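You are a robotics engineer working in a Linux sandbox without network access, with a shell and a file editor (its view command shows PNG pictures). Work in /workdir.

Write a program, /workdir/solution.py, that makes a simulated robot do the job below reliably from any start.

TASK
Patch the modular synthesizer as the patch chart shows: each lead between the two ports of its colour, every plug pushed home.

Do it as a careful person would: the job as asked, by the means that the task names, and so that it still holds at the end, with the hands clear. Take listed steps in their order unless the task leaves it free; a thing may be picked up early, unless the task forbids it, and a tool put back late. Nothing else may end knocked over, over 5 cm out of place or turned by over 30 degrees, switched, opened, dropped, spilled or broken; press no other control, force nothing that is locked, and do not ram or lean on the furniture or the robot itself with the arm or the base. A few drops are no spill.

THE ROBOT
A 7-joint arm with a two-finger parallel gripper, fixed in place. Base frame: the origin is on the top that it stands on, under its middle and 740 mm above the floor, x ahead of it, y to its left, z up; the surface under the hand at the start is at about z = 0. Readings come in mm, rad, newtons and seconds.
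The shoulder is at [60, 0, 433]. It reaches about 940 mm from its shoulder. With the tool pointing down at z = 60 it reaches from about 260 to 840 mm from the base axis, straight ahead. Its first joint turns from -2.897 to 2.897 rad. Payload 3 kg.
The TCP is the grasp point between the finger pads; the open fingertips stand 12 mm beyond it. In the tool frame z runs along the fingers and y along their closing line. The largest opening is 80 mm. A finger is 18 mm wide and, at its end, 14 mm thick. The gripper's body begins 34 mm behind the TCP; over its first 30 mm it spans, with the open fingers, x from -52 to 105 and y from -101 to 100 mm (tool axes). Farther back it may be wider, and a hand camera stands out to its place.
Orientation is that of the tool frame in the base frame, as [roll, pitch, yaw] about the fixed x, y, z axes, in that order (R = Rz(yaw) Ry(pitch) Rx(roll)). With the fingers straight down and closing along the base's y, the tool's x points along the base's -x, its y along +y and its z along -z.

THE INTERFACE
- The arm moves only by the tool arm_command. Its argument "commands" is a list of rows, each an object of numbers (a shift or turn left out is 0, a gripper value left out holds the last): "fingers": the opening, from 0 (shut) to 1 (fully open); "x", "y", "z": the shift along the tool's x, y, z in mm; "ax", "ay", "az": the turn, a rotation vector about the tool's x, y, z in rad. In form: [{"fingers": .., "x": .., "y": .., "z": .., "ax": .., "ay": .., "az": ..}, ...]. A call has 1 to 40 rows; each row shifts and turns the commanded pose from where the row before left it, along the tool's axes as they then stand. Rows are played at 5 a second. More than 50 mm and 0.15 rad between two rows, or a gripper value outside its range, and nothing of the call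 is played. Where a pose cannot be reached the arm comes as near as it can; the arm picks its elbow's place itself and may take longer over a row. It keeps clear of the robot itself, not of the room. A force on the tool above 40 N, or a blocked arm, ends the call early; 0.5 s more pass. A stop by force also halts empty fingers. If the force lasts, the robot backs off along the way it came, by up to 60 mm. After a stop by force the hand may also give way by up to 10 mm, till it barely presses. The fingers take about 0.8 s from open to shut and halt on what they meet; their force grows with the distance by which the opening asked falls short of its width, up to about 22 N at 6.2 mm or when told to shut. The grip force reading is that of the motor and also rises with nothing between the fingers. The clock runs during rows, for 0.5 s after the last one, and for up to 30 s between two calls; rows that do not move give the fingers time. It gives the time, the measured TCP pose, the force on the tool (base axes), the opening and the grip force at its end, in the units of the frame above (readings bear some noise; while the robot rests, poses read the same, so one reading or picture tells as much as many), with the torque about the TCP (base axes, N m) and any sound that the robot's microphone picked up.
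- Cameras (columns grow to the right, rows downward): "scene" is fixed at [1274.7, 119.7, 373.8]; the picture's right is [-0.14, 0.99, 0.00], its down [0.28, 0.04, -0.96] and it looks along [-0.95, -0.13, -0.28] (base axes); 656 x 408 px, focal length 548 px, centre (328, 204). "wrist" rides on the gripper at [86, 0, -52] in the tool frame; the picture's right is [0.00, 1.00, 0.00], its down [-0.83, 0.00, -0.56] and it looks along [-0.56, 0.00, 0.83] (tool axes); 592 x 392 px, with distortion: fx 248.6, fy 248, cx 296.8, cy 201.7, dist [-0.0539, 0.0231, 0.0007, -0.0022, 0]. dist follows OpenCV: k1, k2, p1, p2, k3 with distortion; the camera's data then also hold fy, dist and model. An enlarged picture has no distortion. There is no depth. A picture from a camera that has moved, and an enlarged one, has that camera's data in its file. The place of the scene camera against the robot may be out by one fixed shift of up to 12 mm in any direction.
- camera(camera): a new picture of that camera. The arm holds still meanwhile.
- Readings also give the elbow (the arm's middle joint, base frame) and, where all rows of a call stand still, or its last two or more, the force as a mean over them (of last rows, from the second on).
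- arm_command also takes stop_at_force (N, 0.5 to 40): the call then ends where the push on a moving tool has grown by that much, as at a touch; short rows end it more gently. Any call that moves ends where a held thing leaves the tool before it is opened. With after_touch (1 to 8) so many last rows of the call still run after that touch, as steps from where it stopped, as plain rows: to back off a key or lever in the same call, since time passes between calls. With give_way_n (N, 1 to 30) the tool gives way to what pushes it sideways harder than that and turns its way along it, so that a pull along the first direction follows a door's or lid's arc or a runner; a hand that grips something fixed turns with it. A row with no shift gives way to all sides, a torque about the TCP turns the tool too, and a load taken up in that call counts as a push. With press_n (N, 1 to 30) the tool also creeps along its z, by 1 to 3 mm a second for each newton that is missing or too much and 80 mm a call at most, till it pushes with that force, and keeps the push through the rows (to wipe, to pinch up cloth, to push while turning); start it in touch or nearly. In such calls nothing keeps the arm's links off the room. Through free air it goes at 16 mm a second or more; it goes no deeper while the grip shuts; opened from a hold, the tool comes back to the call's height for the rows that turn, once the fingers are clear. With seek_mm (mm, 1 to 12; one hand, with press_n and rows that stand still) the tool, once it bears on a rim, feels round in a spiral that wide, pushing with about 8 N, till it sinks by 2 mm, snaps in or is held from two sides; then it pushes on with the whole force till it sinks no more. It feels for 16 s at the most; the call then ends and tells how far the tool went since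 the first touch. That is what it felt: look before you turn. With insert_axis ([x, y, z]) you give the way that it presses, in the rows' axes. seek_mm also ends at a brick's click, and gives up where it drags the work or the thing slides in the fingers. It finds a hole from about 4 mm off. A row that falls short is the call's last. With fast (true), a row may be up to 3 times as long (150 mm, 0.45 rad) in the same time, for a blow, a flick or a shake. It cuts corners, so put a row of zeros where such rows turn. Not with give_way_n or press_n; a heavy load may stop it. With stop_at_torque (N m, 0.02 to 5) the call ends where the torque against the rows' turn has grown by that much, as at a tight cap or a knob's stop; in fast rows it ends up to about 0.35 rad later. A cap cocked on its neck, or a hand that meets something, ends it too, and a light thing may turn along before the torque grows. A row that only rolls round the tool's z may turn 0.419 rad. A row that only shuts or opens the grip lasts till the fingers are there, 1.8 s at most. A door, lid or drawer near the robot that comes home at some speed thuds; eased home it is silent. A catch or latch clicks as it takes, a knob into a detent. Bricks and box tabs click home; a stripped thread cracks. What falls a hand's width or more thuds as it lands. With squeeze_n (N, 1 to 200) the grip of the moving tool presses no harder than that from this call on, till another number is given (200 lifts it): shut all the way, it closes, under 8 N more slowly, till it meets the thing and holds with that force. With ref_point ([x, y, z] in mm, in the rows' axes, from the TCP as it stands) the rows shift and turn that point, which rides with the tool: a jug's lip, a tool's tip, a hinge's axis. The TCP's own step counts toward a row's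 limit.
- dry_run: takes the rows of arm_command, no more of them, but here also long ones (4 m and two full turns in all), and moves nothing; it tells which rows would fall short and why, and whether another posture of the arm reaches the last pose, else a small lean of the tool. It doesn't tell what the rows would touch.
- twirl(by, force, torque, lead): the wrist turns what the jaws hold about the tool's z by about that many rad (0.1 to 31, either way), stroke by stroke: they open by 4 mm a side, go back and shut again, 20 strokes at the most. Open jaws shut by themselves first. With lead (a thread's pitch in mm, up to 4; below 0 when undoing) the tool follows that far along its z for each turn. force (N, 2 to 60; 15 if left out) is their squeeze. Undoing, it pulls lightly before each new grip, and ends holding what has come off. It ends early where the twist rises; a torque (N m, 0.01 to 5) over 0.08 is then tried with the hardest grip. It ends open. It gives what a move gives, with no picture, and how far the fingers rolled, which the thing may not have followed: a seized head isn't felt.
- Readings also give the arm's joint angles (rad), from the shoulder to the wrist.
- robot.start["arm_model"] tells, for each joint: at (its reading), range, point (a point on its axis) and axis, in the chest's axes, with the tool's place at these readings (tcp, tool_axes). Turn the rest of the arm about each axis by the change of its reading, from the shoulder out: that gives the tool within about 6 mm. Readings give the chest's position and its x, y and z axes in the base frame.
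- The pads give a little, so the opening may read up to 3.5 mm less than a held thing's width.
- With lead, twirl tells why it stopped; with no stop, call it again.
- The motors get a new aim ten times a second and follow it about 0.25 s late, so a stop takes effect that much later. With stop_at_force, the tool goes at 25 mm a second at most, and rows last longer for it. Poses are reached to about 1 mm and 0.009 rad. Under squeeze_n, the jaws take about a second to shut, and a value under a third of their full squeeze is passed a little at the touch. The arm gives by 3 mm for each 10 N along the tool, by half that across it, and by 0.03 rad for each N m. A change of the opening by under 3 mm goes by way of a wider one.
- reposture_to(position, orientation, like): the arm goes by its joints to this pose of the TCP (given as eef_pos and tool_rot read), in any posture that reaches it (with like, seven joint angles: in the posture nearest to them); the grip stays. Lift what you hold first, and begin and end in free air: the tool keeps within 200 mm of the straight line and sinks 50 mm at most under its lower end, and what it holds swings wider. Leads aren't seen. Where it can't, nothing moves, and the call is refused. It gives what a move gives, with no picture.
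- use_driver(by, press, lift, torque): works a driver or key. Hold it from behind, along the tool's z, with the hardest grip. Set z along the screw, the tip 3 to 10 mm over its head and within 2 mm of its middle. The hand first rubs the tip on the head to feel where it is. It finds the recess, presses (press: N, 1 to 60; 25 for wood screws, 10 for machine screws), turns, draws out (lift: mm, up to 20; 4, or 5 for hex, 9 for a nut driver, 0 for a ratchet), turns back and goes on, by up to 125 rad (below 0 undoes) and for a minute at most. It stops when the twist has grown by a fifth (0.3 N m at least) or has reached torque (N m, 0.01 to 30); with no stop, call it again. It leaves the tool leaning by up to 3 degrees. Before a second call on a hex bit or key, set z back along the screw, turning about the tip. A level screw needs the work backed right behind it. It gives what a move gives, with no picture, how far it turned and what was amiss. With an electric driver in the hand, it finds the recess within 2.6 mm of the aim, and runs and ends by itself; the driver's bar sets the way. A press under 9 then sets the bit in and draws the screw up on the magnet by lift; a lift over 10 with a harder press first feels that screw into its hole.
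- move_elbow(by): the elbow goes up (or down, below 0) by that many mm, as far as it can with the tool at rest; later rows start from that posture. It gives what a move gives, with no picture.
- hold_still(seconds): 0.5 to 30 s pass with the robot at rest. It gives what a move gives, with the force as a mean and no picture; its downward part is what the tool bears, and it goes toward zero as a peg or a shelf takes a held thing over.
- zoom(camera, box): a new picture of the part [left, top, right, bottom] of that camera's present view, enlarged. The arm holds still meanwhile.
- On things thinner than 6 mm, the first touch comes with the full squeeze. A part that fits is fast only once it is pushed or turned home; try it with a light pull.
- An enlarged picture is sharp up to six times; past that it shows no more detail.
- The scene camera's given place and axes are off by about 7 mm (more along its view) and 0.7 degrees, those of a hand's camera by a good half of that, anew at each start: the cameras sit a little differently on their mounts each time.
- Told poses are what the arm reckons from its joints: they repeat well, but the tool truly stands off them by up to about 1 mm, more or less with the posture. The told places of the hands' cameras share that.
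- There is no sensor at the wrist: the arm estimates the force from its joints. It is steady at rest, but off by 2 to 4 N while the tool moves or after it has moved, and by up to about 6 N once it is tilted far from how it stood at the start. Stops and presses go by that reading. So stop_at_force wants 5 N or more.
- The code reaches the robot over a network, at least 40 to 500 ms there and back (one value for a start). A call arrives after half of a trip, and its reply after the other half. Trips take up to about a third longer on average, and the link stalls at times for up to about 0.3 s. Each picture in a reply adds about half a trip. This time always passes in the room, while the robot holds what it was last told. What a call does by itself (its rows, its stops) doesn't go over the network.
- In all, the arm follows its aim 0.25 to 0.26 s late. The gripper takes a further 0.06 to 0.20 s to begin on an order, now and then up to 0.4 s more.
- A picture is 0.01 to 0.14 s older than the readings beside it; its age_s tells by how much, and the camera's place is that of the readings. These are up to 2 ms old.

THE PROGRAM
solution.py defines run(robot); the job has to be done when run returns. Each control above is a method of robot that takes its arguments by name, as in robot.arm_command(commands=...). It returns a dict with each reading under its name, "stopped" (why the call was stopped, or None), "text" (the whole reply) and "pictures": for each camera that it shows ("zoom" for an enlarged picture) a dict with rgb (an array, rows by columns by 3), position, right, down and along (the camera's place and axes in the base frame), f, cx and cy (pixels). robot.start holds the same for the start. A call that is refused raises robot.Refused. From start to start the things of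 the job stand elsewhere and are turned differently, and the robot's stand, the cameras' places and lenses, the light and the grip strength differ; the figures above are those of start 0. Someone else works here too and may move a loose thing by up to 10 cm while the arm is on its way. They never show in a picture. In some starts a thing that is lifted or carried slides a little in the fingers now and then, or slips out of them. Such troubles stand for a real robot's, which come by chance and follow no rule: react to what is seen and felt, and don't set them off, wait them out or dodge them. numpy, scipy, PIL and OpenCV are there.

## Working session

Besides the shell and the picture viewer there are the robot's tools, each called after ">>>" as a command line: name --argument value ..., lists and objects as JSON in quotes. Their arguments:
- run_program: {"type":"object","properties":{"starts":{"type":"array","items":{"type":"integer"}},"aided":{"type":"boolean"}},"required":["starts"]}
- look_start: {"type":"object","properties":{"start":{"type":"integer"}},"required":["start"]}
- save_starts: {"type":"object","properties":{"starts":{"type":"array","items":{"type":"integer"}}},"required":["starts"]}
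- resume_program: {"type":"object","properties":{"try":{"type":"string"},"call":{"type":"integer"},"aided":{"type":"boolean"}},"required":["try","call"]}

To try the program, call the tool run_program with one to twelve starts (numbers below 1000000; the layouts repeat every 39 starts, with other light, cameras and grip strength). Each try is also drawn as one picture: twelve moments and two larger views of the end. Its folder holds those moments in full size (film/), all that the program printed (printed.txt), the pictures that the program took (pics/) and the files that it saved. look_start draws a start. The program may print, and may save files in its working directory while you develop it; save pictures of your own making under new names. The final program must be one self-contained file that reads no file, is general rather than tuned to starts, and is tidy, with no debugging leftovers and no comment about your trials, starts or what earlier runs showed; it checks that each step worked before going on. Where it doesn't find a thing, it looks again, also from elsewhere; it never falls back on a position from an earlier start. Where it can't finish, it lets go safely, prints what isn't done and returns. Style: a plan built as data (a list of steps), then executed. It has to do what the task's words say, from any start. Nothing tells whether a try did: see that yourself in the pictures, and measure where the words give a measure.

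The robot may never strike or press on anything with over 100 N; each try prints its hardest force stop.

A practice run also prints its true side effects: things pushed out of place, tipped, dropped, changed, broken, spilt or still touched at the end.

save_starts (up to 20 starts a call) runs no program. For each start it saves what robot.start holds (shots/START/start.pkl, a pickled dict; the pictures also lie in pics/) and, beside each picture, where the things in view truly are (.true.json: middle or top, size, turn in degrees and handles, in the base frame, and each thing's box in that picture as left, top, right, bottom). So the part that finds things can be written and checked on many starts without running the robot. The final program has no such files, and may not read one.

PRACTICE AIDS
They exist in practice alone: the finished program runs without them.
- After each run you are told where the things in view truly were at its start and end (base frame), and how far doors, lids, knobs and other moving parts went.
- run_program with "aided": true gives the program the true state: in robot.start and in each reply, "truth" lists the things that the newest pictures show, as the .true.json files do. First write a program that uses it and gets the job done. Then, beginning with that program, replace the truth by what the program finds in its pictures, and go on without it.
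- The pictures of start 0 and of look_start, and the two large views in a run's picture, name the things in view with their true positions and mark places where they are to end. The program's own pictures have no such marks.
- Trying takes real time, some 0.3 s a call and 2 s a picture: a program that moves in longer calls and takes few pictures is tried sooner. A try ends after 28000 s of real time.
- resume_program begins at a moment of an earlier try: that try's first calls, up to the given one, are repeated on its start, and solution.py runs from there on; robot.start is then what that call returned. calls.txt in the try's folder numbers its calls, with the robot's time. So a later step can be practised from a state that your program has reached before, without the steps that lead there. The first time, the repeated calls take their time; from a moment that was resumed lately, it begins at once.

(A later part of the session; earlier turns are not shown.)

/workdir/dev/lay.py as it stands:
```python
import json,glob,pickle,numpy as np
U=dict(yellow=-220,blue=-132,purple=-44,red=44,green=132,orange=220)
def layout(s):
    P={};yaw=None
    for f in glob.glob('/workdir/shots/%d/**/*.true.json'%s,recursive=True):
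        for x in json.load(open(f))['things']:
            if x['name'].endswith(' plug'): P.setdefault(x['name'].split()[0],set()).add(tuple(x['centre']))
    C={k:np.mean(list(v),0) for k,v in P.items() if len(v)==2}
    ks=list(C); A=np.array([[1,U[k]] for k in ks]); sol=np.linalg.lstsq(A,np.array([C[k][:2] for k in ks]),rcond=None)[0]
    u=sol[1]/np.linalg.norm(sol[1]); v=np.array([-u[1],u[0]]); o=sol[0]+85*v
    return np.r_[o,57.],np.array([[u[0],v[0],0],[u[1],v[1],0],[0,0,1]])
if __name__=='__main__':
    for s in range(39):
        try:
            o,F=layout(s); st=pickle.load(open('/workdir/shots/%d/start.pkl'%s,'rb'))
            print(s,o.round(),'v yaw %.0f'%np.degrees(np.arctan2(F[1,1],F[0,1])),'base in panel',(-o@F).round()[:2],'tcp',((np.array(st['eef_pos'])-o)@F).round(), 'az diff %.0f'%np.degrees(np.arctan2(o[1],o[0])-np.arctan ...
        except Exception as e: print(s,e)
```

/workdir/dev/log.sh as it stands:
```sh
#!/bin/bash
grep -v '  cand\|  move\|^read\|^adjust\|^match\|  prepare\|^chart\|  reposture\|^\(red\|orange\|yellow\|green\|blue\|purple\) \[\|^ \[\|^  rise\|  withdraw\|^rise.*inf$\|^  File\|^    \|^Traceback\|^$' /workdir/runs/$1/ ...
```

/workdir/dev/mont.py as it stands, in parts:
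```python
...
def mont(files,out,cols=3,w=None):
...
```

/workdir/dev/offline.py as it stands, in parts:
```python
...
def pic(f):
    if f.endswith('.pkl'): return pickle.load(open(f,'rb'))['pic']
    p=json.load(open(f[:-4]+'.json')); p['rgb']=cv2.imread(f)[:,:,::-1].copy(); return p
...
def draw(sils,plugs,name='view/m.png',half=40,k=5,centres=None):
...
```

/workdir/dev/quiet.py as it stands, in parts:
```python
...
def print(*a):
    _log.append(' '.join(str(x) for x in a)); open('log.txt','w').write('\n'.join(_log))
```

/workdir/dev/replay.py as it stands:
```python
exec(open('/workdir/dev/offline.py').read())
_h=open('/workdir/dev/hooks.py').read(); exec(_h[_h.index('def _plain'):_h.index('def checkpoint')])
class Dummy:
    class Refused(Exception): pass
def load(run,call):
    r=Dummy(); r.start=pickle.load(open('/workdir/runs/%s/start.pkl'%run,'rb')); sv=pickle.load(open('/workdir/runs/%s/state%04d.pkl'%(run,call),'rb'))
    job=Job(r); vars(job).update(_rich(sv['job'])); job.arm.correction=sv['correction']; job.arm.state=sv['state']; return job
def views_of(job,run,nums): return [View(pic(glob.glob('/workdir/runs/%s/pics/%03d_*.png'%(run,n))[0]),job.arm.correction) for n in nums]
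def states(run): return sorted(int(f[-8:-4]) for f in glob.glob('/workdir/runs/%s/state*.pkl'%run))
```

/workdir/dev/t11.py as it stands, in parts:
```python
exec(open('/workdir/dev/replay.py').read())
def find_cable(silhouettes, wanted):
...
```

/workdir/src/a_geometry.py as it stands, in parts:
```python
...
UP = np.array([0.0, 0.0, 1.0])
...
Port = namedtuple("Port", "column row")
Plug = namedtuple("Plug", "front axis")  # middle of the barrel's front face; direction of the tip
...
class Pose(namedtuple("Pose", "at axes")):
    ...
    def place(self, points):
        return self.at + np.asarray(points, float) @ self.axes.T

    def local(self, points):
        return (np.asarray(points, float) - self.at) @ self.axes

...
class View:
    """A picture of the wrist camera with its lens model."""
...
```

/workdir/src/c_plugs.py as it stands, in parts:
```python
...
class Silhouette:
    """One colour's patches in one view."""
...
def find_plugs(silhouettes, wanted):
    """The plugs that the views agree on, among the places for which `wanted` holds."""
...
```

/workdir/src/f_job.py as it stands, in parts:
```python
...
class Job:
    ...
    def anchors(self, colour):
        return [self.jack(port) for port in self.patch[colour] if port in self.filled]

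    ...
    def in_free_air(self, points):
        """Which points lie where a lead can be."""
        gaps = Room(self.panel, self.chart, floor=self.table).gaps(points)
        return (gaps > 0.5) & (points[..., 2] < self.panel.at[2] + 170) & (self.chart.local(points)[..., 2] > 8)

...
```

```bash
cd /workdir; for s in 0 6 10; do echo "=== $s"; dev/log.sh 018_start$s 200; ls runs/018_start$s | grep -v state | tr '\n' ' '; done; cat dev/offline.py dev/mont.py
```

```text
=== 0
STEP survey 0.0 call 0
## purple 5B 35.1 call 27
route slant 43 skew -0 lean 40 cost 4.9 grip 2.2 n 131 via [ -35. -163. 74.] [ -6. -29. 28.]
pick purple [-21.95 -73.92 -40.61] [-0. 1. 0.02] refit [0.06 0.03 0.01] [1. 1. 1. 1.] held [ 4.92 0. 21.94]
grip 9.9 [ 0.59 -0.32 -0.28]
held [ 1.95 -0.18 0.86] 0.409 0.585
press 16 4.5 SANK [': [0.1, 0.2, -7.5]', 'heard: snap'] 9.9 [0.6, 0.9, 0.0]
seek [ 0.41 -0.61 -2.35] True
[1done] ## purple 3B 89.7 call 55
rise purple 5,1 -1.185
route slant -62 skew -12 lean -180 cost 6.3 grip 4.0 n 299 via [ -0. -85. 50.] [ -0. -30. 28.]
pick purple [ 109.08 -137.29 -37.46] [-0.52 -0.6 -0.61] refit [0.03 0.13 0.43] [1. 1. 1. 1.] held [-10.48 0. 17.6 ]
grip 0.0 [-0.7 -0.26 0.07]
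SETBACK the fingers missed the purple plug's barrel
[2setback] ## purple 3B 125.8 call 73
TypeError: Route.__new__() missing 5 required positional arguments: 'side', 'descent', 'lift', 'carry', and 'leaving'
real time 208.988
calls.txt film film.png log.txt pics printed.txt s01_done.png s02_setback.png solution.py start.pkl === 6
STEP survey 0.0 call 0
## purple 5B 31.7 call 27
route slant 43 skew -0 lean 140 cost 4.9 grip 1.9 n 120 via [ 67. -220. 74.] [ 9. -29. 28.]
pick purple [-65.95 -74.12 -40.34] [-0.01 1. 0.01] refit [ 0.08 0.01 -0.18] [1. 1. 0.77 1. ] held [ 4.92 0. 21.94]
grip 9.9 [-0.05 -0.31 -0.63]
held [-0.4 -0.3 0. ] 5.811 0.513
press 16 4.5 SANK [': [-0.3, 0.6, -7.6]'] 10.1 [-0.2, -2.2, 1.9]
seek [ 0.42 -1.28 5.66] False
press 23 1 None [': [0.0, -0.2, -1.6]'] 10.1 [-4.6, -0.2, 10.3]
seek [ 0.67 -1.17 3.93] False
press 22 1 SANK [': [-0.4, 0.8, -7.4]', 'heard: snap'] 9.9 [-0.2, -0.2, 1.7]
[1done] ## purple 3B 112.9 call 63
rise purple 5,1 -0.654
route none 20 20
SETBACK no purple plug lay where it could be taken
[2setback] ## purple 3B 131.2 call 75
rise purple 5,1 -1.09
route none 18 18
SETBACK no purple plug lay where it could be taken
[3setback] ## purple 3B 143.6 call 85
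rise purple 5,1 -0.549
route none 11 11
SETBACK no purple plug lay where it could be taken
[4setback] ## purple 3B 155.2 call 95
rise purple 5,1 -0.721
route none 22 22
SETBACK no purple plug lay where it could be taken
[5setback] RuntimeError: dev limit
real time 301.391
calls.txt film film.png log.txt pics printed.txt s01_done.png s02_setback.png s03_setback.png s04_setback.png s05_setback.png solution.py start.pkl === 10
STEP survey 0.0 call 0
## purple 5B 39.5 call 27
route slant 43 skew -0 lean 140 cost 4.7 grip 2.1 n 153 via [ 67. -220. 74.] [ 9. -29. 28.]
pick purple [-66.28 -74.17 -41.28] [-0.01 1. -0. ] refit [ 0.06 -0.08 -0.03] [1. 1. 1. 1.] held [ 4.92 0. 21.94]
grip 9.4 [-0.32 -0.76 0.05]
held [ 1.95 -0.56 -1. ] 2.128 0.551
press 16 4.5 SANK [': [-0.1, 0.3, -6.0]', 'heard: snap'] 9.4 [-1.2, 4.6, -0.8]
seek [ 0.75 1.97 -0.77] True
[1done] ## purple 3B 107.1 call 57
rise purple 5,1 0.06
rise purple 5,1 0.046
rise purple 5,1 -0.533
rise purple 5,1 0.06
rise purple 5,1 -0.714
route none 0 0
shift purple [155.61 38.84 59.36] [ 137.5 -115. 0. ]
HEARD ['heard: pop']
[2setback] SETBACK no purple plug lay where it could be taken
[3setback] HEARD ['heard: thud']
## purple 3B 194.3 call 113
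route slant 40 skew 12 lean 40 cost 5.8 grip 3.8 n 147 via [ 18. -156. 74.] [ 3. -30. 28.]
pick purple [ 92.82 -112.73 -41.97] [ 0.66 0.68 -0.33] refit [-0.28 0.03 -0.27] [0.95 1. 1. 1. ] held [ 4.67 0. 21.76]
grip 10.1 [ 0.26 -0.23 -0.16]
held [ 1.54 -1.15 -0.48] 3.561 0.527
press 16 4.5 SANK [': [0.4, 1.0, -6.3]', 'heard: snap'] 9.8 [-1.1, 3.7, 0.6]
seek [ 0.79 0.47 -1.79] True
[4done] ## orange 4B 255.7 call 141
route slant 43 skew 0 lean -90 cost 4.8 grip 1.9 n 120 via [ 55. -205. 74.] [ 8. -29. 28.]
pick orange [197.91 -74.96 -41.29] [ 0.01 1. -0.01] refit [-0.26 -0.02 0.48] [0.93 1. 1. 1. ] held [ 4.92 0. 21.94]
grip 9.4 [-0.17 0.08 0.21]
held [ 1.74 0.69 -0.88] 0.859 0.573
press 16 4.5 SANK [': [0.1, 2.6, -14.2]', 'heard: snap'] 9.4 [-0.9, -1.7, 1.6]
seek [-0.14 2.61 -1.15] True
[5done] ## orange 5F 318.0 call 169
rise orange 4,1 1.222
route slant 48 skew 0 lean -180 cost 4.3 grip 2.5 n 106 via [ -0. -85. 50.] [ 0. -30. 28.]
pick orange [ 78.54 -98.22 -39.39] [ 0.56 -0.7 -0.45] refit [ 0.01 0.08 -0.05] [1. 0.93 0.79 0.89] held [ 6.17 0. 21.09]
grip 9.4 [-0.11 -0.62 -0.06]
held [-1.32 -0.65 -0.94] -1.862 0.598
press 16 4.5 SANK [': [0.8, 3.8, -14.1]', 'heard: snap'] 9.4 [-1.0, 0.2, 1.6]
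seek [ 0.62 4.13 -0.64] True
[6done] ## blue 2B 370.0 call 192
route slant 43 skew 0 lean 30 cost 6.0 grip 2.2 n 139 via [ 4. -150. 74.] [ 1. -30. 73.]
pick blue [-109.96 -74.31 -40.66] [-0. 1. 0.02] refit [ 0.03 0.01 -0.04] [1. 1. 1. 1.] held [ 4.92 0. 21.94]
grip 9.4 [-0.42 -0.4 -0.08]
held [ 1.54 -1.84 -0.66] 1.862 0.499
press 16 4.5 SANK [': [0.0, -0.4, -5.9]', 'heard: snap'] 9.4 [0.5, 4.5, 0.3]
seek [ 0.68 0.48 -1.36] True
[7done] ## blue 4F 424.9 call 218
rise blue 2,1 0.306
route slant 48 skew 0 lean -170 cost 3.3 grip 0.1 n 162 via [ 15. -84. 50.] [ 5. -30. 73.]
pick blue [-43.7 -94.88 -36.21] [-0.32 -0.14 -0.94] refit [ 1.04 -0.16 1.73] [1. 0.95 1. 0.71] held [11.48 0. 16.31]
grip 9.8 [-0.29 0.14 -0.28]
held [ 0. -0.38 -1.2 ] 0.43 0.549
press 16 4.5 SANK [': [0.6, 2.3, -13.4]', 'heard: snap'] 10.1 [-0.5, 0.2, 2.6]
seek [ 0.36 2.84 -1.67] True
[8done] ## yellow 1B 477.6 call 243
route none 1 1
SETBACK no yellow plug lay where it could be taken
[9setback] ## yellow 1B 495.1 call 253
route slant 40 skew 12 lean 140 cost 9.6 grip 2.9 n 184 via [ 50. -192. 74.] [ 7. -29. 28.]
pick yellow [-241.48 -74.65 -39.98] [-0.01 1. -0.01] refit [-0.27 0.15 -0.3 ] [1. 1. 0.96 1. ] held [ 4.15 0. 22.38]
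grip 9.8 [ 0.17 -0.42 0.75]
held [ 1.44 -0.66 -0.26] -3.151 0.452
press 16 4.5 None [': [-3.7, -2.7, -5.6]'] 9.8 [1.0, 0.3, 4.2]
seek [-4.14 -2.33 7.66] False
held [-1.02 -1.73 -1.2 ] -6.262 0.407
press 16 4.5 SANK [': [2.1, 3.5, -14.2]'] 9.8 [-2.6, 2.8, 3.4]
seek [ 2.09 3.82 -5.9 ] False
press 23 1 None [': [-0.7, 0.7, -0.2]'] 9.8 [-2.3, 4.6, 9.5]
seek [ 1.88 4.84 -6.1 ] False
TROUBLE the yellow plug slipped out of the fingers
[10setback] SETBACK the yellow plug slipped out of the fingers
[11setback] ## yellow 1B 603.6 call 292
TypeError: Route.__new__() missing 5 required positional arguments: 'side', 'descent', 'lift', 'carry', and 'leaving'
real time 1137.835
calls.txt film film.png log.txt pics printed.txt s01_done.png s02_setback.png s03_setback.png s04_done.png s05_done.png s06_done.png s07_done.png s08_done.png s09_setback.png s10_setback.png s11_setback.png solution.py start.pkl import sys,glob,json,pickle,os,time
import numpy as np,cv2
np.set_printoptions(precision=2,suppress=True,linewidth=170)
def trace(*a): print(*[round(float(x),3) if isinstance(x,(float,np.floating)) else x for x in a])
exec(''.join(open(f).read() for f in sorted(glob.glob('/workdir/src/[a-z]_*.py'))))
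def pic(f):
    if f.endswith('.pkl'): return pickle.load(open(f,'rb'))['pic']
    p=json.load(open(f[:-4]+'.json')); p['rgb']=cv2.imread(f)[:,:,::-1].copy(); return p
sys.path.insert(0,'/workdir/dev')
from lay import layout
def draw(sils,plugs,name='view/m.png',half=40,k=5,centres=None):
    rows=[]
    for j,p in enumerate(plugs):
        row=[]
        for s in sils:
            c=s.view.project(middle_of(p))[0]; M=np.array([[k,0,k*(half-c[0])],[0,k,k*(half-c[1])]],float)
            im=cv2.warpAffine(s.view.rgb,M,(2*half*k,2*half*k),flags=cv2.INTER_CUBIC)[:,:,::-1].copy()
            M2=np.array([[k/2,0,k*(half-c[0])-k/4],[0,k/2,k*(half-c[1])-k/4]],float); f=cv2.warpAffine(s.field,M2,im.shape[:2],borderValue=-9)
            cs,_=cv2.findContours((f>0).astype(np.uint8),cv2.RETR_LIST,cv2.CHAIN_APPROX_NONE); cv2.drawContours(im,cs,-1,(255,255,255),1)
            P,cl=outline(p,s.view.pose.at)
            for u in s.view.project(P[cl])[0]: cv2.circle(im,tuple(int(round(t)) for t in (u-c+half)*k),2,(0,0,0),-1)
            row.append(im)
        rows.append(np.hstack(row))
    cv2.imwrite(name,np.vstack(rows))
import sys, cv2, numpy as np
def mont(files,out,cols=3,w=None):
    ims=[cv2.imread(f) if isinstance(f,str) else f for f in files]
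    w=w or max(i.shape[1] for i in ims)
    ims=[cv2.resize(i,(w,int(i.shape[0]*w/i.shape[1])),interpolation=cv2.INTER_AREA if i.shape[1]>w else cv2.INTER_CUBIC) for i in ims]
    h=max(i.shape[0] for i in ims)
    rows=-(-len(ims)//cols); o=np.zeros((rows*h,cols*w,3),np.uint8)
    for k,i in enumerate(ims):
        y,x=k//cols*h,k%cols*w; o[y:y+i.shape[0],x:x+w]=i
        if isinstance(files[k],str): cv2.putText(o,files[k].split('/')[-1][:-4],(x+3,y+14),0,0.5,(0,255,255),1)
    cv2.imwrite(out,o)
if __name__=='__main__':
    mont(sys.argv[4:],sys.argv[1],int(sys.argv[2]),int(sys.argv[3]) or None)
```

```bash
cd /workdir; python3 dev/mont.py view/m.png 3 600 runs/018_start0/s0*.png runs/018_start6/s01*.png runs/018_start6/s02*.png runs/018_start10/s01*.png runs/018_start10/s02*.png;  python3 dev/mont.py view/m2.png 3 600 runs/018_start10/s0[3-9]*.png runs/018_start10/s1*.png
```

```text
(no output)
```

View /workdir/view/m.png

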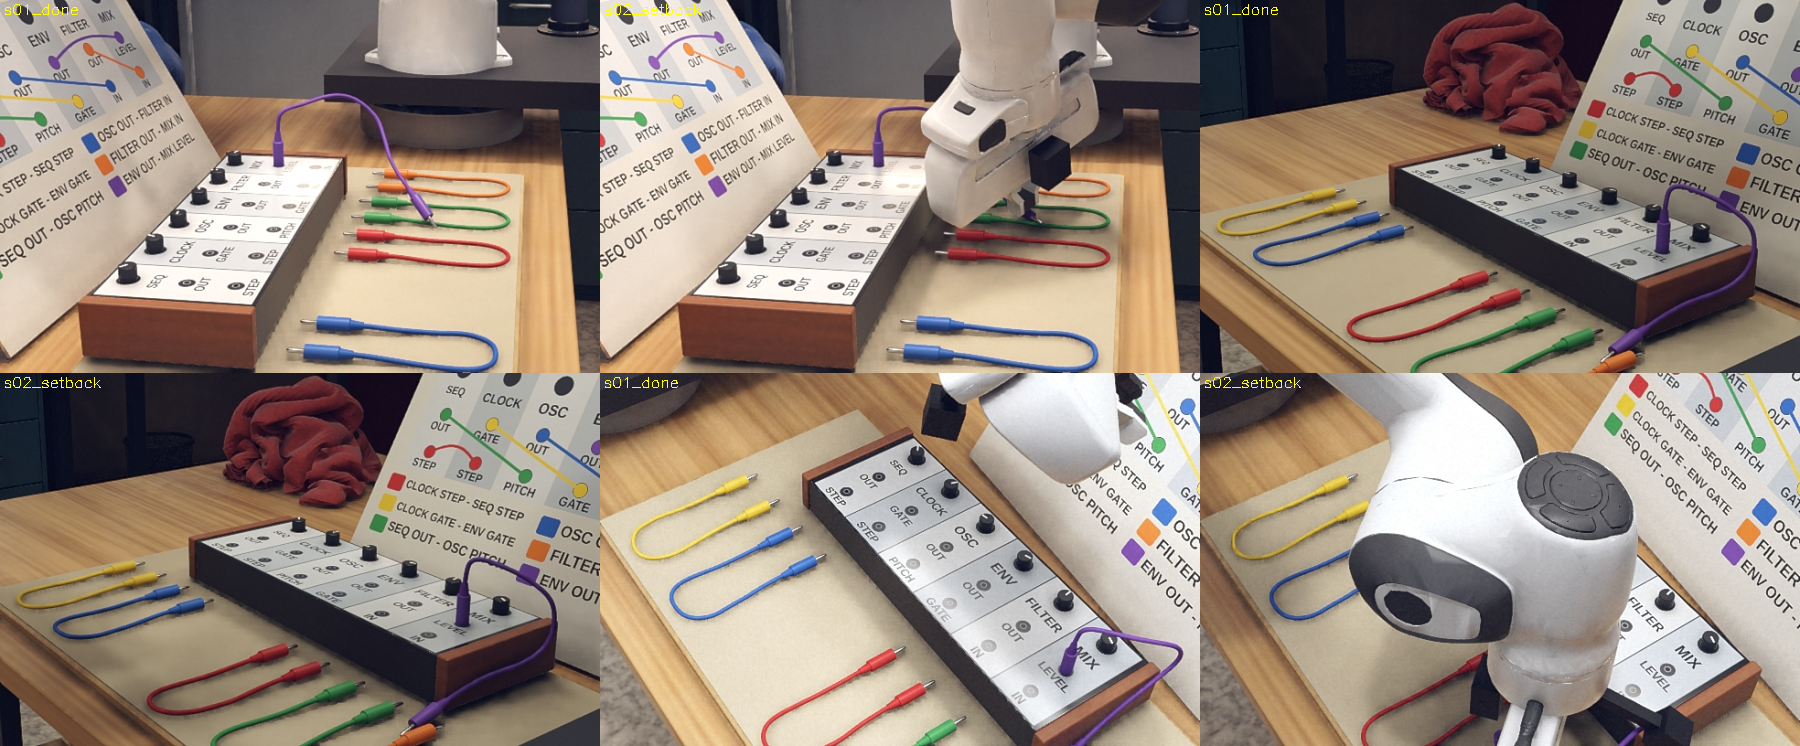

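View /workdir/view/m2.png

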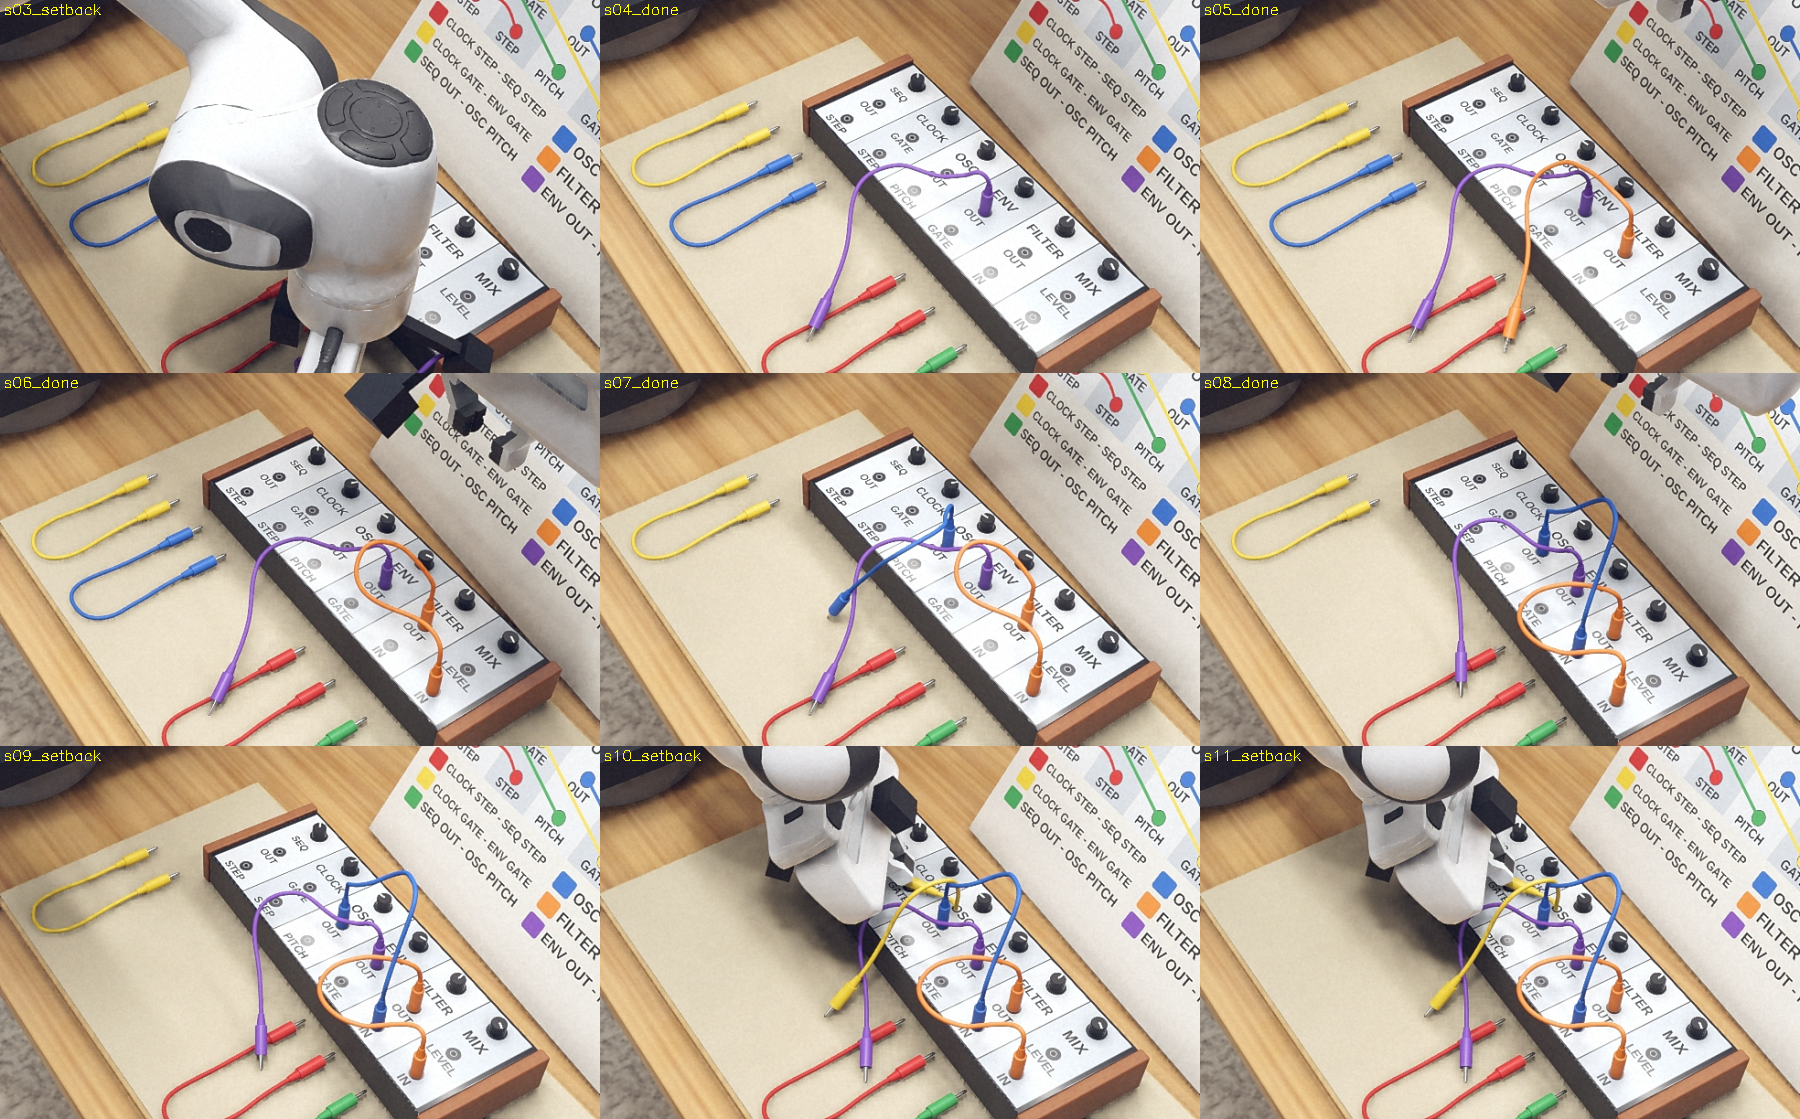

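```bash
cd /workdir; for s in 13 2 4; do echo "=== $s"; dev/log.sh 018_start$s 170; done; cat runs/018_start2/calls.txt | sed -n 25,50p | cut -c1-150; ls runs/018_start2/pics | grep png | tr '\n' ' '
```

```text
=== 13
STEP survey 0.0 call 0
## purple 5B 39.3 call 27
route slant 40 skew -0 lean 40 cost 4.2 grip 2.7 n 87 via [ -35. -163. 74.] [ -6. -29. 28.]
pick purple [-22.37 -74.25 -41.03] [-0.01 1. -0.01] refit [-0.03 -0.2 -0.02] [1. 1. 1. 1.] held [ 4.15 0. 22.38]
grip 9.5 [-0.53 0.48 0.5 ]
held [ 2.55 -1.46 0.12] 2.865 0.566
press 16 4.5 SANK [': [0.2, -0.4, -5.8]', 'heard: snap'] 9.5 [1.3, 2.3, -0.2]
seek [ 1.03 0.17 -0.69] True
[1done] ## purple 3B 165.5 call 89
rise purple 5,1 -0.042
rise purple 5,1 -0.193
rise purple 5,1 -0.063
rise purple 5,1 -0.648
route slant 54 skew 0 lean 150 cost 2.9 grip 0.6 n 197 via [-43. -74. 50.] [-15. -26. 28.]
pick purple [ 105.46 -123.64 -37.84] [-0.45 -0.53 -0.72] refit [0.07 0.1 0.19] [0.73 0.88 1. 0.89] held [13.69 0. 15.5 ]
grip 9.7 [0.66 0.21 0.04]
held [-1.6 -0.84 0.4 ] 1.31 0.512
press 16 4.5 SANK [': [0.2, -0.8, -12.4]', 'heard: snap'] 9.7 [-1.2, 4.1, 4.4]
seek [ 0.53 1.5 -0.34] True
[2done] ## orange 4B 274.1 call 140
route slant 43 skew -12 lean 40 cost 10.0 grip 3.3 n 55 via [ -35. -163. 74.] [ -6. -29. 28.]
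pick orange [197.95 -74.06 -40.97] [-0. 1. 0.02] refit [-0.02 0.01 0.02] [1. 1. 1. 1.] held [ 4.92 0. 21.94]
grip 9.5 [ 0.12 -0.04 0.7 ]
STOP stopped in row 4: the arm was blocked [235.2 415.1 294.7]
TROUBLE a move was stopped (stopped in row 4: the arm was blocked)
[3setback]  refused [-0.78 0.44 1.97 2.48 -0.53 0.92 -1.51] [ 1.4 -0.24 0.14 2.6 -0.43 1.52 -0.45] it found no way there; nothing moved
 refused [-0.78 0.44 1.97 2.48 -0.53 0.92 -1.51] [ 1.05 -0.28 0.49 2.6 -0.36 1.48 -0.52] it found no way there; nothing moved
 refused [-0.78 0.44 1.97 2.48 -0.53 0.92 -1.51] [ 1.88 -0.25 -0.33 2.59 -0.5 1.57 -0.37] it found no way there; nothing moved
 refused [-0.78 0.44 1.97 2.48 -0.53 0.92 -1.51] [ 0.77 -0.34 0.77 2.61 -0.29 1.45 -0.6 ] it found no way there; nothing moved
 refused [-0.78 0.44 1.97 2.48 -0.53 0.92 -1.51] [-2.43 0.37 -2.31 2.61 -0.27 1.44 -0.63] it found no way there; nothing moved
STOP stopped in row 6: the arm was blocked (forearm on something outside) [234.7 416.8 275.4]
SETBACK a move was stopped (stopped in row 6: the arm was blocked (forearm on something outside))
[4setback] HEARD ['heard: thud']
STOP stopped in row 3: the arm was blocked [266.9 414.6 344.3]
## orange 4B 328.0 call 170
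TypeError: Route.__new__() missing 5 required positional arguments: 'side', 'descent', 'lift', 'carry', and 'leaving'
real time 500.545
=== 2
STEP survey 0.0 call 0
## purple 5B 41.6 call 31
route none 0 0
shift purple [ -67.34 -143.55 -32.5 ] [ -0. -115. 0.]
[1setback] SETBACK no purple plug lay where it could be taken
[2setback] ## purple 5B 156.1 call 101
route slant 36 skew 0 lean 50 cost 5.6 grip 3.4 n 129 via [ -42. -170. 74.] [ -7. -29. 28.]
pick purple [ -7.49 -58.89 -41.08] [-0.06 0.99 -0.09] refit [-0.01 -0.07 0.22] [1. 1. 1. 1.] held [ 3.09 0. 22.86]
SETBACK a pose is out of reach
[3setback] ## purple 5B 199.0 call 122
TypeError: Route.__new__() missing 5 required positional arguments: 'side', 'descent', 'lift', 'carry', and 'leaving'
real time 311.055
=== 4
STEP survey 0.0 call 0
## purple 5B 43.0 call 27
route slant 43 skew -0 lean 40 cost 4.4 grip 2.0 n 142 via [ -35. -163. 74.] [ -6. -29. 28.]
pick purple [-22.23 -74.06 -41.62] [-0. 1. -0.01] refit [ 0.04 0.16 -0.8 ] [1. 1. 1. 1.] held [ 4.92 0. 21.94]
grip 9.5 [-0.26 0.83 0.18]
held [ 0.62 -0.13 -0.46] -1.003 0.553
press 16 4.5 SANK [': [1.6, -1.7, -14.0]', 'heard: snap'] 9.5 [0.9, 1.2, 2.2]
seek [ 2.36 -1.8 -0.82] True
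[1done] ## purple 3B 132.7 call 67
rise purple 5,1 -0.259
route slant 54 skew 0 lean 160 cost 1.8 grip 0.6 n 40 via [-29. -80. 50.] [-10. -28. 28.]
pick purple [ 103.33 -128.06 -39.85] [-0.56 -0.49 -0.67] refit [0.86 0.54 1.74] [1. 1. 1. 1.] held [13.69 0. 15.5 ]
grip 10.2 [ 0.24 0.57 -0.36]
held [ 0. 0.72 -0.74] -5.136 0.561
press 16 4.5 SANK [': [1.0, 2.8, -10.6]'] 10.2 [1.2, -1.8, -3.1]
seek [1.48 3.57 2.02] False
press 23 1 SANK [': [0.1, -0.4, -2.8]', 'heard: snap'] 10.2 [0.3, 0.0, -1.8]
seek [ 1.25 3.12 -0.96] True
[2done] ## orange 4B 201.1 call 93
route slant -45 skew 0 lean 20 cost 6.6 grip 4.2 n 227 via [ -19. -153. 74.] [ -4. -30. 28.]
pick orange [245.02 -73.24 -48.12] [ 0.25 0.82 -0.51] refit [-1.4 -0.04 0.07] [0.75 0.59 0.19 0.73] held [-5.42 0. 21.62]
grip 9.9 [-0.32 -0.4 0.43]
held [ 0.1 7.45 -0.74] 6.303 0.42
press 16 4.5 None [': [2.4, 3.8, -1.8]'] 9.5 [-2.2, 0.6, 7.3]
seek [2.34 3.18 4.61] False
press 23 1 None [': [0.8, 0.3, -0.1]'] 9.5 [-0.4, 0.8, 6.8]
seek [3.14 3.37 4.41] False
TROUBLE the orange plug slipped out of the fingers
[3setback] SETBACK the orange plug slipped out of the fingers
[4setback] ## orange 4B 316.4 call 129
TypeError: Route.__new__() missing 5 required positional arguments: 'side', 'descent', 'lift', 'carry', and 'leaving'
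real time 666.235
25 36.0 s arm_command
26 36.2 s camera
27 38.1 s arm_command
28 38.3 s camera
29 40.0 s arm_command
30 40.2 s camera
31 41.6 s arm_command
32 45.0 s arm_command
33 46.5 s arm_command
34 46.7 s camera
35 48.1 s arm_command
36 48.3 s camera
37 49.6 s arm_command
38 49.8 s camera
39 51.2 s arm_command
40 51.4 s camera
41 52.8 s arm_command
42 52.9 s camera
43 54.5 s arm_command
44 62.2 s arm_command
45 63.8 s arm_command
46 64.0 s camera
47 65.4 s arm_command
48 65.6 s camera
49 67.2 s arm_command
50 67.4 s camera
000_scene.png 000_wrist.png 004_wrist.png 010_wrist.png 015_wrist.png 020_wrist.png 022_wrist.png 024_wrist.png 029_wrist.png 031_wrist.png 034_wrist.png 036_wrist.png 041_wrist.png 043_wrist.png 045_wrist.png 048_wrist.png 050_wrist.png 055_wrist.png 057_wrist.png 059_wrist.png 062_wrist.png 067_wrist.png 069_wrist.png 072_wrist.png 074_wrist.png 076_wrist.png 078_wrist.png 084_wrist.png 086_wrist.png 088_wrist.png 091_wrist.png 096_wrist.png 098_wrist.png 100_wrist.png 103_wrist.png 105_wrist.png 107_wrist.png 116_zoom.png 117_zoom.png 124_wrist.png 126_wrist.png 128_wrist.png 130_wrist.png 135_wrist.png 139_zoom.png 
```

```bash
cd /workdir; grep -n "" runs/018_start2/log.txt | sed -n 28,60p | cut -c1-190; cd runs/018_start2/pics; python3 ../../../dev/mont.py ../../../view/m.png 3 592 034_wrist.png 036_wrist.png 041_wrist.png 043_wrist.png 045_wrist.png 048_wrist.png
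```

```text
28:  move [369.  77. 230.] 4 miss 0.7 0.005 F 1 [ 0.86 -0.09 -0.33  2.81 -1.01  0.94 -0.5 ] dq 0.03
29:  move [507.  42. 256.] 4 miss 1.5 0.009 F 3 [ 0.69  0.13 -0.43  2.44 -0.69  0.89 -0.79] dq 0.03
30:  move [507.  42. 350.] 3 miss 0.8 0.007 F 2 [ 0.7  -0.09 -0.41  2.4  -0.67  1.12 -0.88] dq 0.02
31:adjust [10, 7, 7, 12, 12, 12, 12] [ 0.71 -2.42  0.86] [ 7.07  6.16 10.44] [498.75 -56.4   56.91   3.14] 0.198
32:adjust [10, 7, 6, 12, 12, 12, 12] [ 0.73 -2.4   0.88] [ 7.18  6.13 10.34] [498.74 -56.39  56.9   -3.14] 0.166
33:chart 827 678 [ 18.07 205.32 117.49] [ 0.01 -0.87  0.5 ]
34:read [94 52] [0.4  0.42] [[358. 358. 133.  50. 218.  23.]
35: [134.  49. 218. 271.  26. 267.]]
36:read [94 52] [0.44 0.41] [[358. 358. 133.  49. 219.  25.]
37: [133.  49. 218. 271.  26. 270.]]
38:read [94 52] [0.41 0.43] [[358. 358. 132.  50. 219.  25.]
39: [133.  49. 218. 272.  26. 269.]]
40:red [82] [  63.74 -146.65  -43.53]
41:orange [85] [ 202.12 -151.6   -42.39]
42:yellow [95] [-233.   -152.84  -43.14]
43:green [88] [ 131.76 -149.94  -42.82]
44:blue [81] [-111.94 -159.71  -43.21]
45:purple [71] [ -60.07 -139.72  -43.41]
46:STEP plug_in purple 5B 41.6 call 31
47:  prepare 0.215 0.912 12.747
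48:  move [609.  98. 350.] 3 miss 0.7 0.006 F 2 [ 0.82  0.35 -0.45  1.94 -0.66  1.32 -0.89] dq 0.09
49:  move [630. 107. 172.] 4 miss 0.5 0.008 F 2 [ 0.76  0.77 -0.4   1.8  -0.59  1.11 -0.76] dq 0.01
50:  move [555. 162. 207.] 3 miss 1.0 0.008 F 2 [ 0.89  0.58 -0.37  1.99 -0.6   1.19 -0.64] dq 0.01
51:  move [480. 107. 172.] 3 miss 0.6 0.004 F 2 [ 0.9   0.48 -0.38  2.29 -0.69  1.03 -0.5 ] dq 0.01
52:  move [405. 162. 207.] 3 miss 0.7 0.004 F 2 [ 1.01  0.31 -0.29  2.4  -0.61  1.18 -0.42] dq 0.01
53:  move [330. 107. 172.] 3 miss 0.9 0.003 F 3 [ 1.06  0.25 -0.33  2.66 -0.67  1.02 -0.27] dq 0.04
54:  move [330. 107. 350.] 4 miss 0.6 0.004 F 0 [ 1.04 -0.33 -0.28  2.67 -0.64  1.51 -0.48] dq 0.04
55:rise purple Port(column=3, row=1) inf
56:rise purple Port(column=5, row=1) inf
57:  cand [183.57 -44.98 121.19] [179.89 -45.09 115.32] [-0.54 -0.07 -0.84] [0.   0.   0.   0.23 0.5 ]
58:  cand [150.43 -92.26  87.94] [ 159.84 -108.39   91.18] [ 0.5  -0.85  0.17] [0.   0.   0.   0.18 0.36]
59:  cand [147.81 -15.91  89.84] [147.68 -23.47  84.43] [ 0.02 -0.78 -0.62] [0.   0.   0.   0.25 0.46]
60:  cand [159.04 -32.6   93.67] [159.82 -29.29  91.54] [ 0.19  0.82 -0.53] [0.   0.   0.   0.11 0.18]
```

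View /workdir/view/m.png

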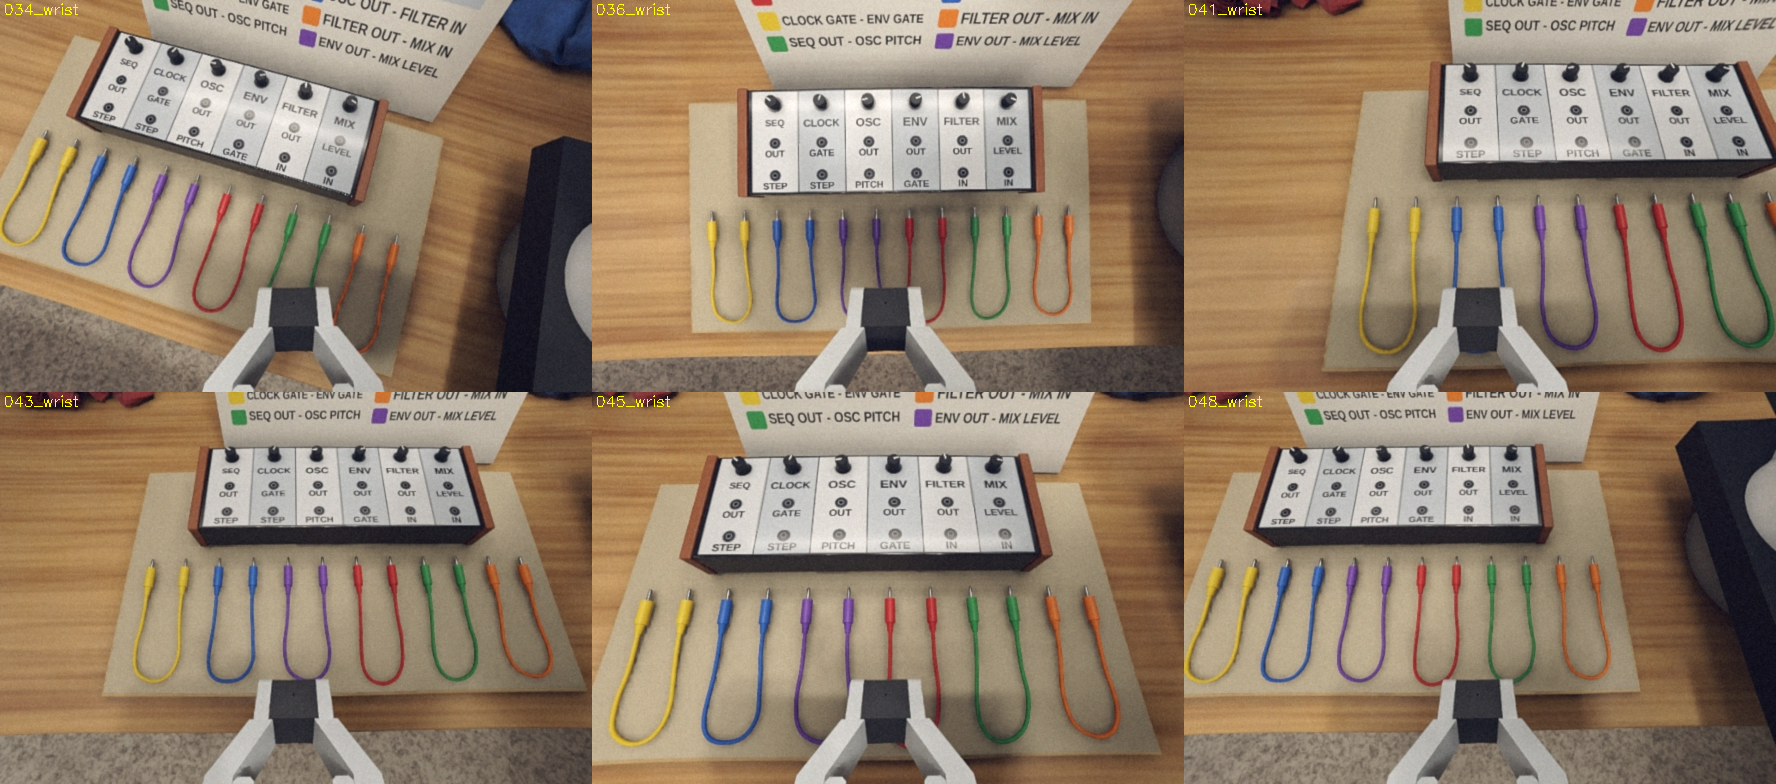

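```bash
cd /workdir
cat > dev/looks.py <<'E'
exec(open('/workdir/dev/replay.py').read())
import re
def groups(run):
    """(state call, colour, port, [pic files]) for each group of >=3 consecutive wrist looks after a plug_in step"""
    calls=[l.split() for l in open('/workdir/runs/%s/calls.txt'%run) if l[0].isdigit()]
    cams=[int(c[0]) for c in calls if c[3] in('camera','zoom')]
    files=[f for f in sorted(glob.glob('/workdir/runs/%s/pics/*.png'%run),key=lambda f:int(os.path.basename(f).split('_')[0])) if '000_' not in f]
    steps=[(int(m.group(3)),m.group(1),Port(int(m.group(2)[0]),'FB'.index(m.group(2)[1]))) for m in re.finditer(r'STEP plug_in (\w+) (\w\w) \S+ call (\d+)',open('/workdir/runs/%s/log.txt'%run).read())]
    gs=[]
    for c,f in zip(cams,files):
        if 'wrist' not in f: continue
        if gs and c-gs[-1][-1][0]==2: gs[-1].append((c,f))
        else: gs.append([(c,f)])
    out=[]
    for g in gs:
        st=[s for s in steps if s[0]<=g[0][0]]
        if len(g)>=3 and st and os.path.exists('/workdir/runs/%s/state%04d.pkl'%(run,st[-1][0])): out.append((*st[-1],[f for _,f in g]))
    return out
def setup(run,g):
    call,colour,port,files=g
    try: job=load(run,call)
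    except Exception: return None,None
    return job,[View(pic(f),job.arm.correction) for f in files]
def wanted_for(job,colour):
    def wanted(points):
        free=[np.linalg.norm(points-anchor-UP*18,axis=-1)>22 for anchor in job.anchors(colour)]
        return np.all([job.in_free_air(points),*free],axis=0)
    return wanted
E
cat > dev/t12.py <<'E'
exec(open('/workdir/dev/looks.py').read())
_tr=trace
def trace(*a):
    if os.environ.get('V'): _tr(*a)
for run in sys.argv[1:]:
    for k,g in enumerate(groups(run)):
        job,views=setup(run,g)
        if job is None: continue
        t=time.time(); sil=[Silhouette(v,g[1],job.gains) for v in views]
        ps=find_plugs(sil,wanted_for(job,g[1]))
        print(run,k,g[1],len(views),'anch',len(job.anchors(g[1])),'%.1fs'%(time.time()-t),*['| %s %s'%(job.panel.local(p.front).round(),p.axis@job.panel.axes) for p in ps])
E
python3 dev/t12.py 018_start0 018_start2 018_start4 018_start6 018_start10 018_start13
```

```text
018_start0 0 purple 4 anch 0 1.4s | [-66. -74. -41.] [0.   1.   0.02] | [-22. -74. -41.] [-0.    1.    0.02]
018_start0 1 purple 3 anch 1 1.0s | [ 109. -137.  -37.] [-0.52 -0.6  -0.61]
018_start2 0 purple 5 anch 0 4.5s
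018_start2 1 purple 4 anch 0 4.1s
018_start2 2 purple 6 anch 0 5.6s
018_start2 3 purple 4 anch 0 3.3s
018_start2 4 purple 6 anch 0 5.2s
018_start2 5 purple 4 anch 0 3.4s | [ -7. -59. -41.] [-0.06  0.99 -0.09] | [ -68. -122.  -41.] [-1.   -0.01  0.02]
018_start4 0 purple 5 anch 0 4.2s
018_start4 1 purple 4 anch 0 1.3s | [-66. -74. -41.] [-0.01  1.    0.02] | [-22. -74. -42.] [-0.    1.   -0.01]
018_start4 2 purple 4 anch 1 0.9s | [ 103. -128.  -40.] [-0.56 -0.49 -0.67]
018_start4 3 orange 4 anch 0 2.2s | [245. -73. -48.] [ 0.25  0.82 -0.51] | [198. -74. -41.] [ 0.    1.   -0.01] | [-324.   86.  -56.] [-0.57  0.57 -0.59]
018_start6 0 purple 5 anch 0 1.8s | [-66. -74. -40.] [-0.01  1.    0.01] | [-22. -74. -40.] [-0.01  1.    0.02]
018_start6 1 purple 4 anch 1 1.1s | [185. -79. -41.] [ 0.06 -0.97 -0.25]
018_start6 2 purple 3 anch 1 0.7s | [185. -78. -41.] [ 0.05 -0.97 -0.25]
018_start6 3 purple 3 anch 1 1.2s | [189. -76. -50.] [ 0.19 -0.83 -0.53]
018_start6 4 purple 3 anch 1 0.7s | [186. -78. -42.] [ 0.06 -0.96 -0.27]
018_start10 0 purple 5 anch 0 1.7s | [-22. -74. -41.] [-0.    1.    0.01] | [-66. -74. -41.] [-0.01  1.   -0.  ]
018_start10 1 purple 4 anch 1 0.7s
018_start10 2 purple 4 anch 1 0.6s
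018_start10 3 purple 4 anch 1 0.6s
018_start10 4 purple 3 anch 1 0.4s
018_start10 5 purple 3 anch 1 0.7s
018_start10 6 purple 4 anch 1 1.2s | [  93. -113.  -42.] [ 0.66  0.68 -0.33] | [ 100. -158.  -39.] [ 0.99  0.13 -0.05]
018_start10 7 orange 4 anch 0 1.2s | [242. -75. -41.] [-0.  1. -0.] | [198. -75. -41.] [ 0.01  1.   -0.01]
018_start10 8 orange 3 anch 1 0.4s | [ 79. -98. -39.] [ 0.56 -0.7  -0.45]
018_start10 9 blue 3 anch 0 0.7s | [-110.  -74.  -41.] [-0.    1.    0.02] | [-154.  -74.  -41.] [-0.    1.    0.01]
018_start10 10 blue 4 anch 1 1.4s | [-44. -95. -36.] [-0.32 -0.14 -0.94]
018_start10 11 yellow 3 anch 0 1.1s | [-199.  -74.  -43.] [-0.02  1.   -0.04] | [-243.  -74.  -44.] [-0.02  1.   -0.05]
018_start10 12 yellow 3 anch 0 1.3s | [-241.  -75.  -40.] [-0.01  1.   -0.01]
018_start13 0 purple 4 anch 0 4.2s
018_start13 1 purple 4 anch 0 4.3s
018_start13 2 purple 6 anch 0 5.8s
018_start13 3 purple 4 anch 0 2.2s | [-66. -74. -40.] [-0.    1.    0.03] | [-22. -74. -41.] [-0.01  1.   -0.01]
018_start13 4 purple 4 anch 1 3.6s
018_start13 5 purple 4 anch 1 4.3s
018_start13 6 purple 3 anch 1 2.8s
018_start13 7 purple 3 anch 1 1.0s | [ 105. -124.  -38.] [-0.45 -0.53 -0.72]
018_start13 8 orange 3 anch 0 1.4s | [198. -74. -41.] [-0.    1.    0.02] | [242. -74. -41.] [-0.01  1.    0.02]
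```

```bash
cd /workdir; cat > dev/t13.py <<'E'
exec(open('/workdir/dev/looks.py').read())
rows=[]
for spec in sys.argv[1:]:
    run,k,*xyz=spec.split(':'); g=groups(run)[int(k)]; job,views=setup(run,g); sil=[Silhouette(v,g[1],job.gains) for v in views]
    ps=find_plugs(sil,wanted_for(job,g[1]))
    if xyz: ps=[Plug(job.panel.place([float(x) for x in xyz]),job.panel.axes[:,1])]
    draw(sil,ps[:1],'view/t.png',half=36,k=5); im=cv2.imread('view/t.png'); rows.append(np.pad(im,((0,0),(0,1800-im.shape[1]),(0,0))))
cv2.imwrite('view/m.png',np.vstack(rows))
E
python3 dev/t13.py 018_start4:3 018_start6:3 018_start10:11:-243:-74:-41 | cut -c1-150; python3 - <<'E'
exec(open('/workdir/dev/looks.py').read())
from mont import mont
g=groups('018_start10')[1]; mont(g[3],'view/m2.png',2,700)
E
```

```text
  cand [746.24  11.07  15.03] [749.78  19.86   8.51] [ 0.26  0.82 -0.51] [0.33 1.   0.67 0.41]
  cand [702.68  10.03  14.61] [702.64  19.59  15.19] [ 0.02  1.   -0.01] [0.96 1.   1.   1.  ]
  cand [331.02 157.47  58.83] [328.17 154.08  56.42] [-0.57 -0.6  -0.56] [0.61 0.39 0.33 0.  ]
  cand [184.85 188.67   2.58] [184.08 190.8    0.34] [-0.56  0.58 -0.59] [0.82 0.95 0.   0.  ]
  cand [330.93 148.09  58.89] [320.48 152.05  47.85] [-0.67  0.24 -0.71] [0.64 0.77 0.13 0.  ]
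  cand [ 396.68 -147.85   63.8 ] [ 393.17 -157.26   54.41] [-0.23 -0.69 -0.68] [0.86 0.82 0.73]
  cand [307.93  59.34  15.98] [309.92  41.82  26.7 ] [ 0.1  -0.86  0.5 ] [0.42 0.43 0.27]
  cand [305.54  68.49  10.08] [304.2   74.27   5.72] [-0.17  0.83 -0.53] [0.53 1.   0.31]
  cand [302.17  25.7   14.88] [302.16  36.45  14.87] [-0.02  1.   -0.04] [0.96 1.   1.  ]
  cand [257.65  23.88  13.7 ] [257.57  36.9   13.77] [-0.02  1.   -0.05] [0.64 1.   1.  ]
  cand [257.99   5.83  15.6 ] [257.57  22.27  14.  ] [-0.06  0.99 -0.08] [0.43 0.5  0.39]
```

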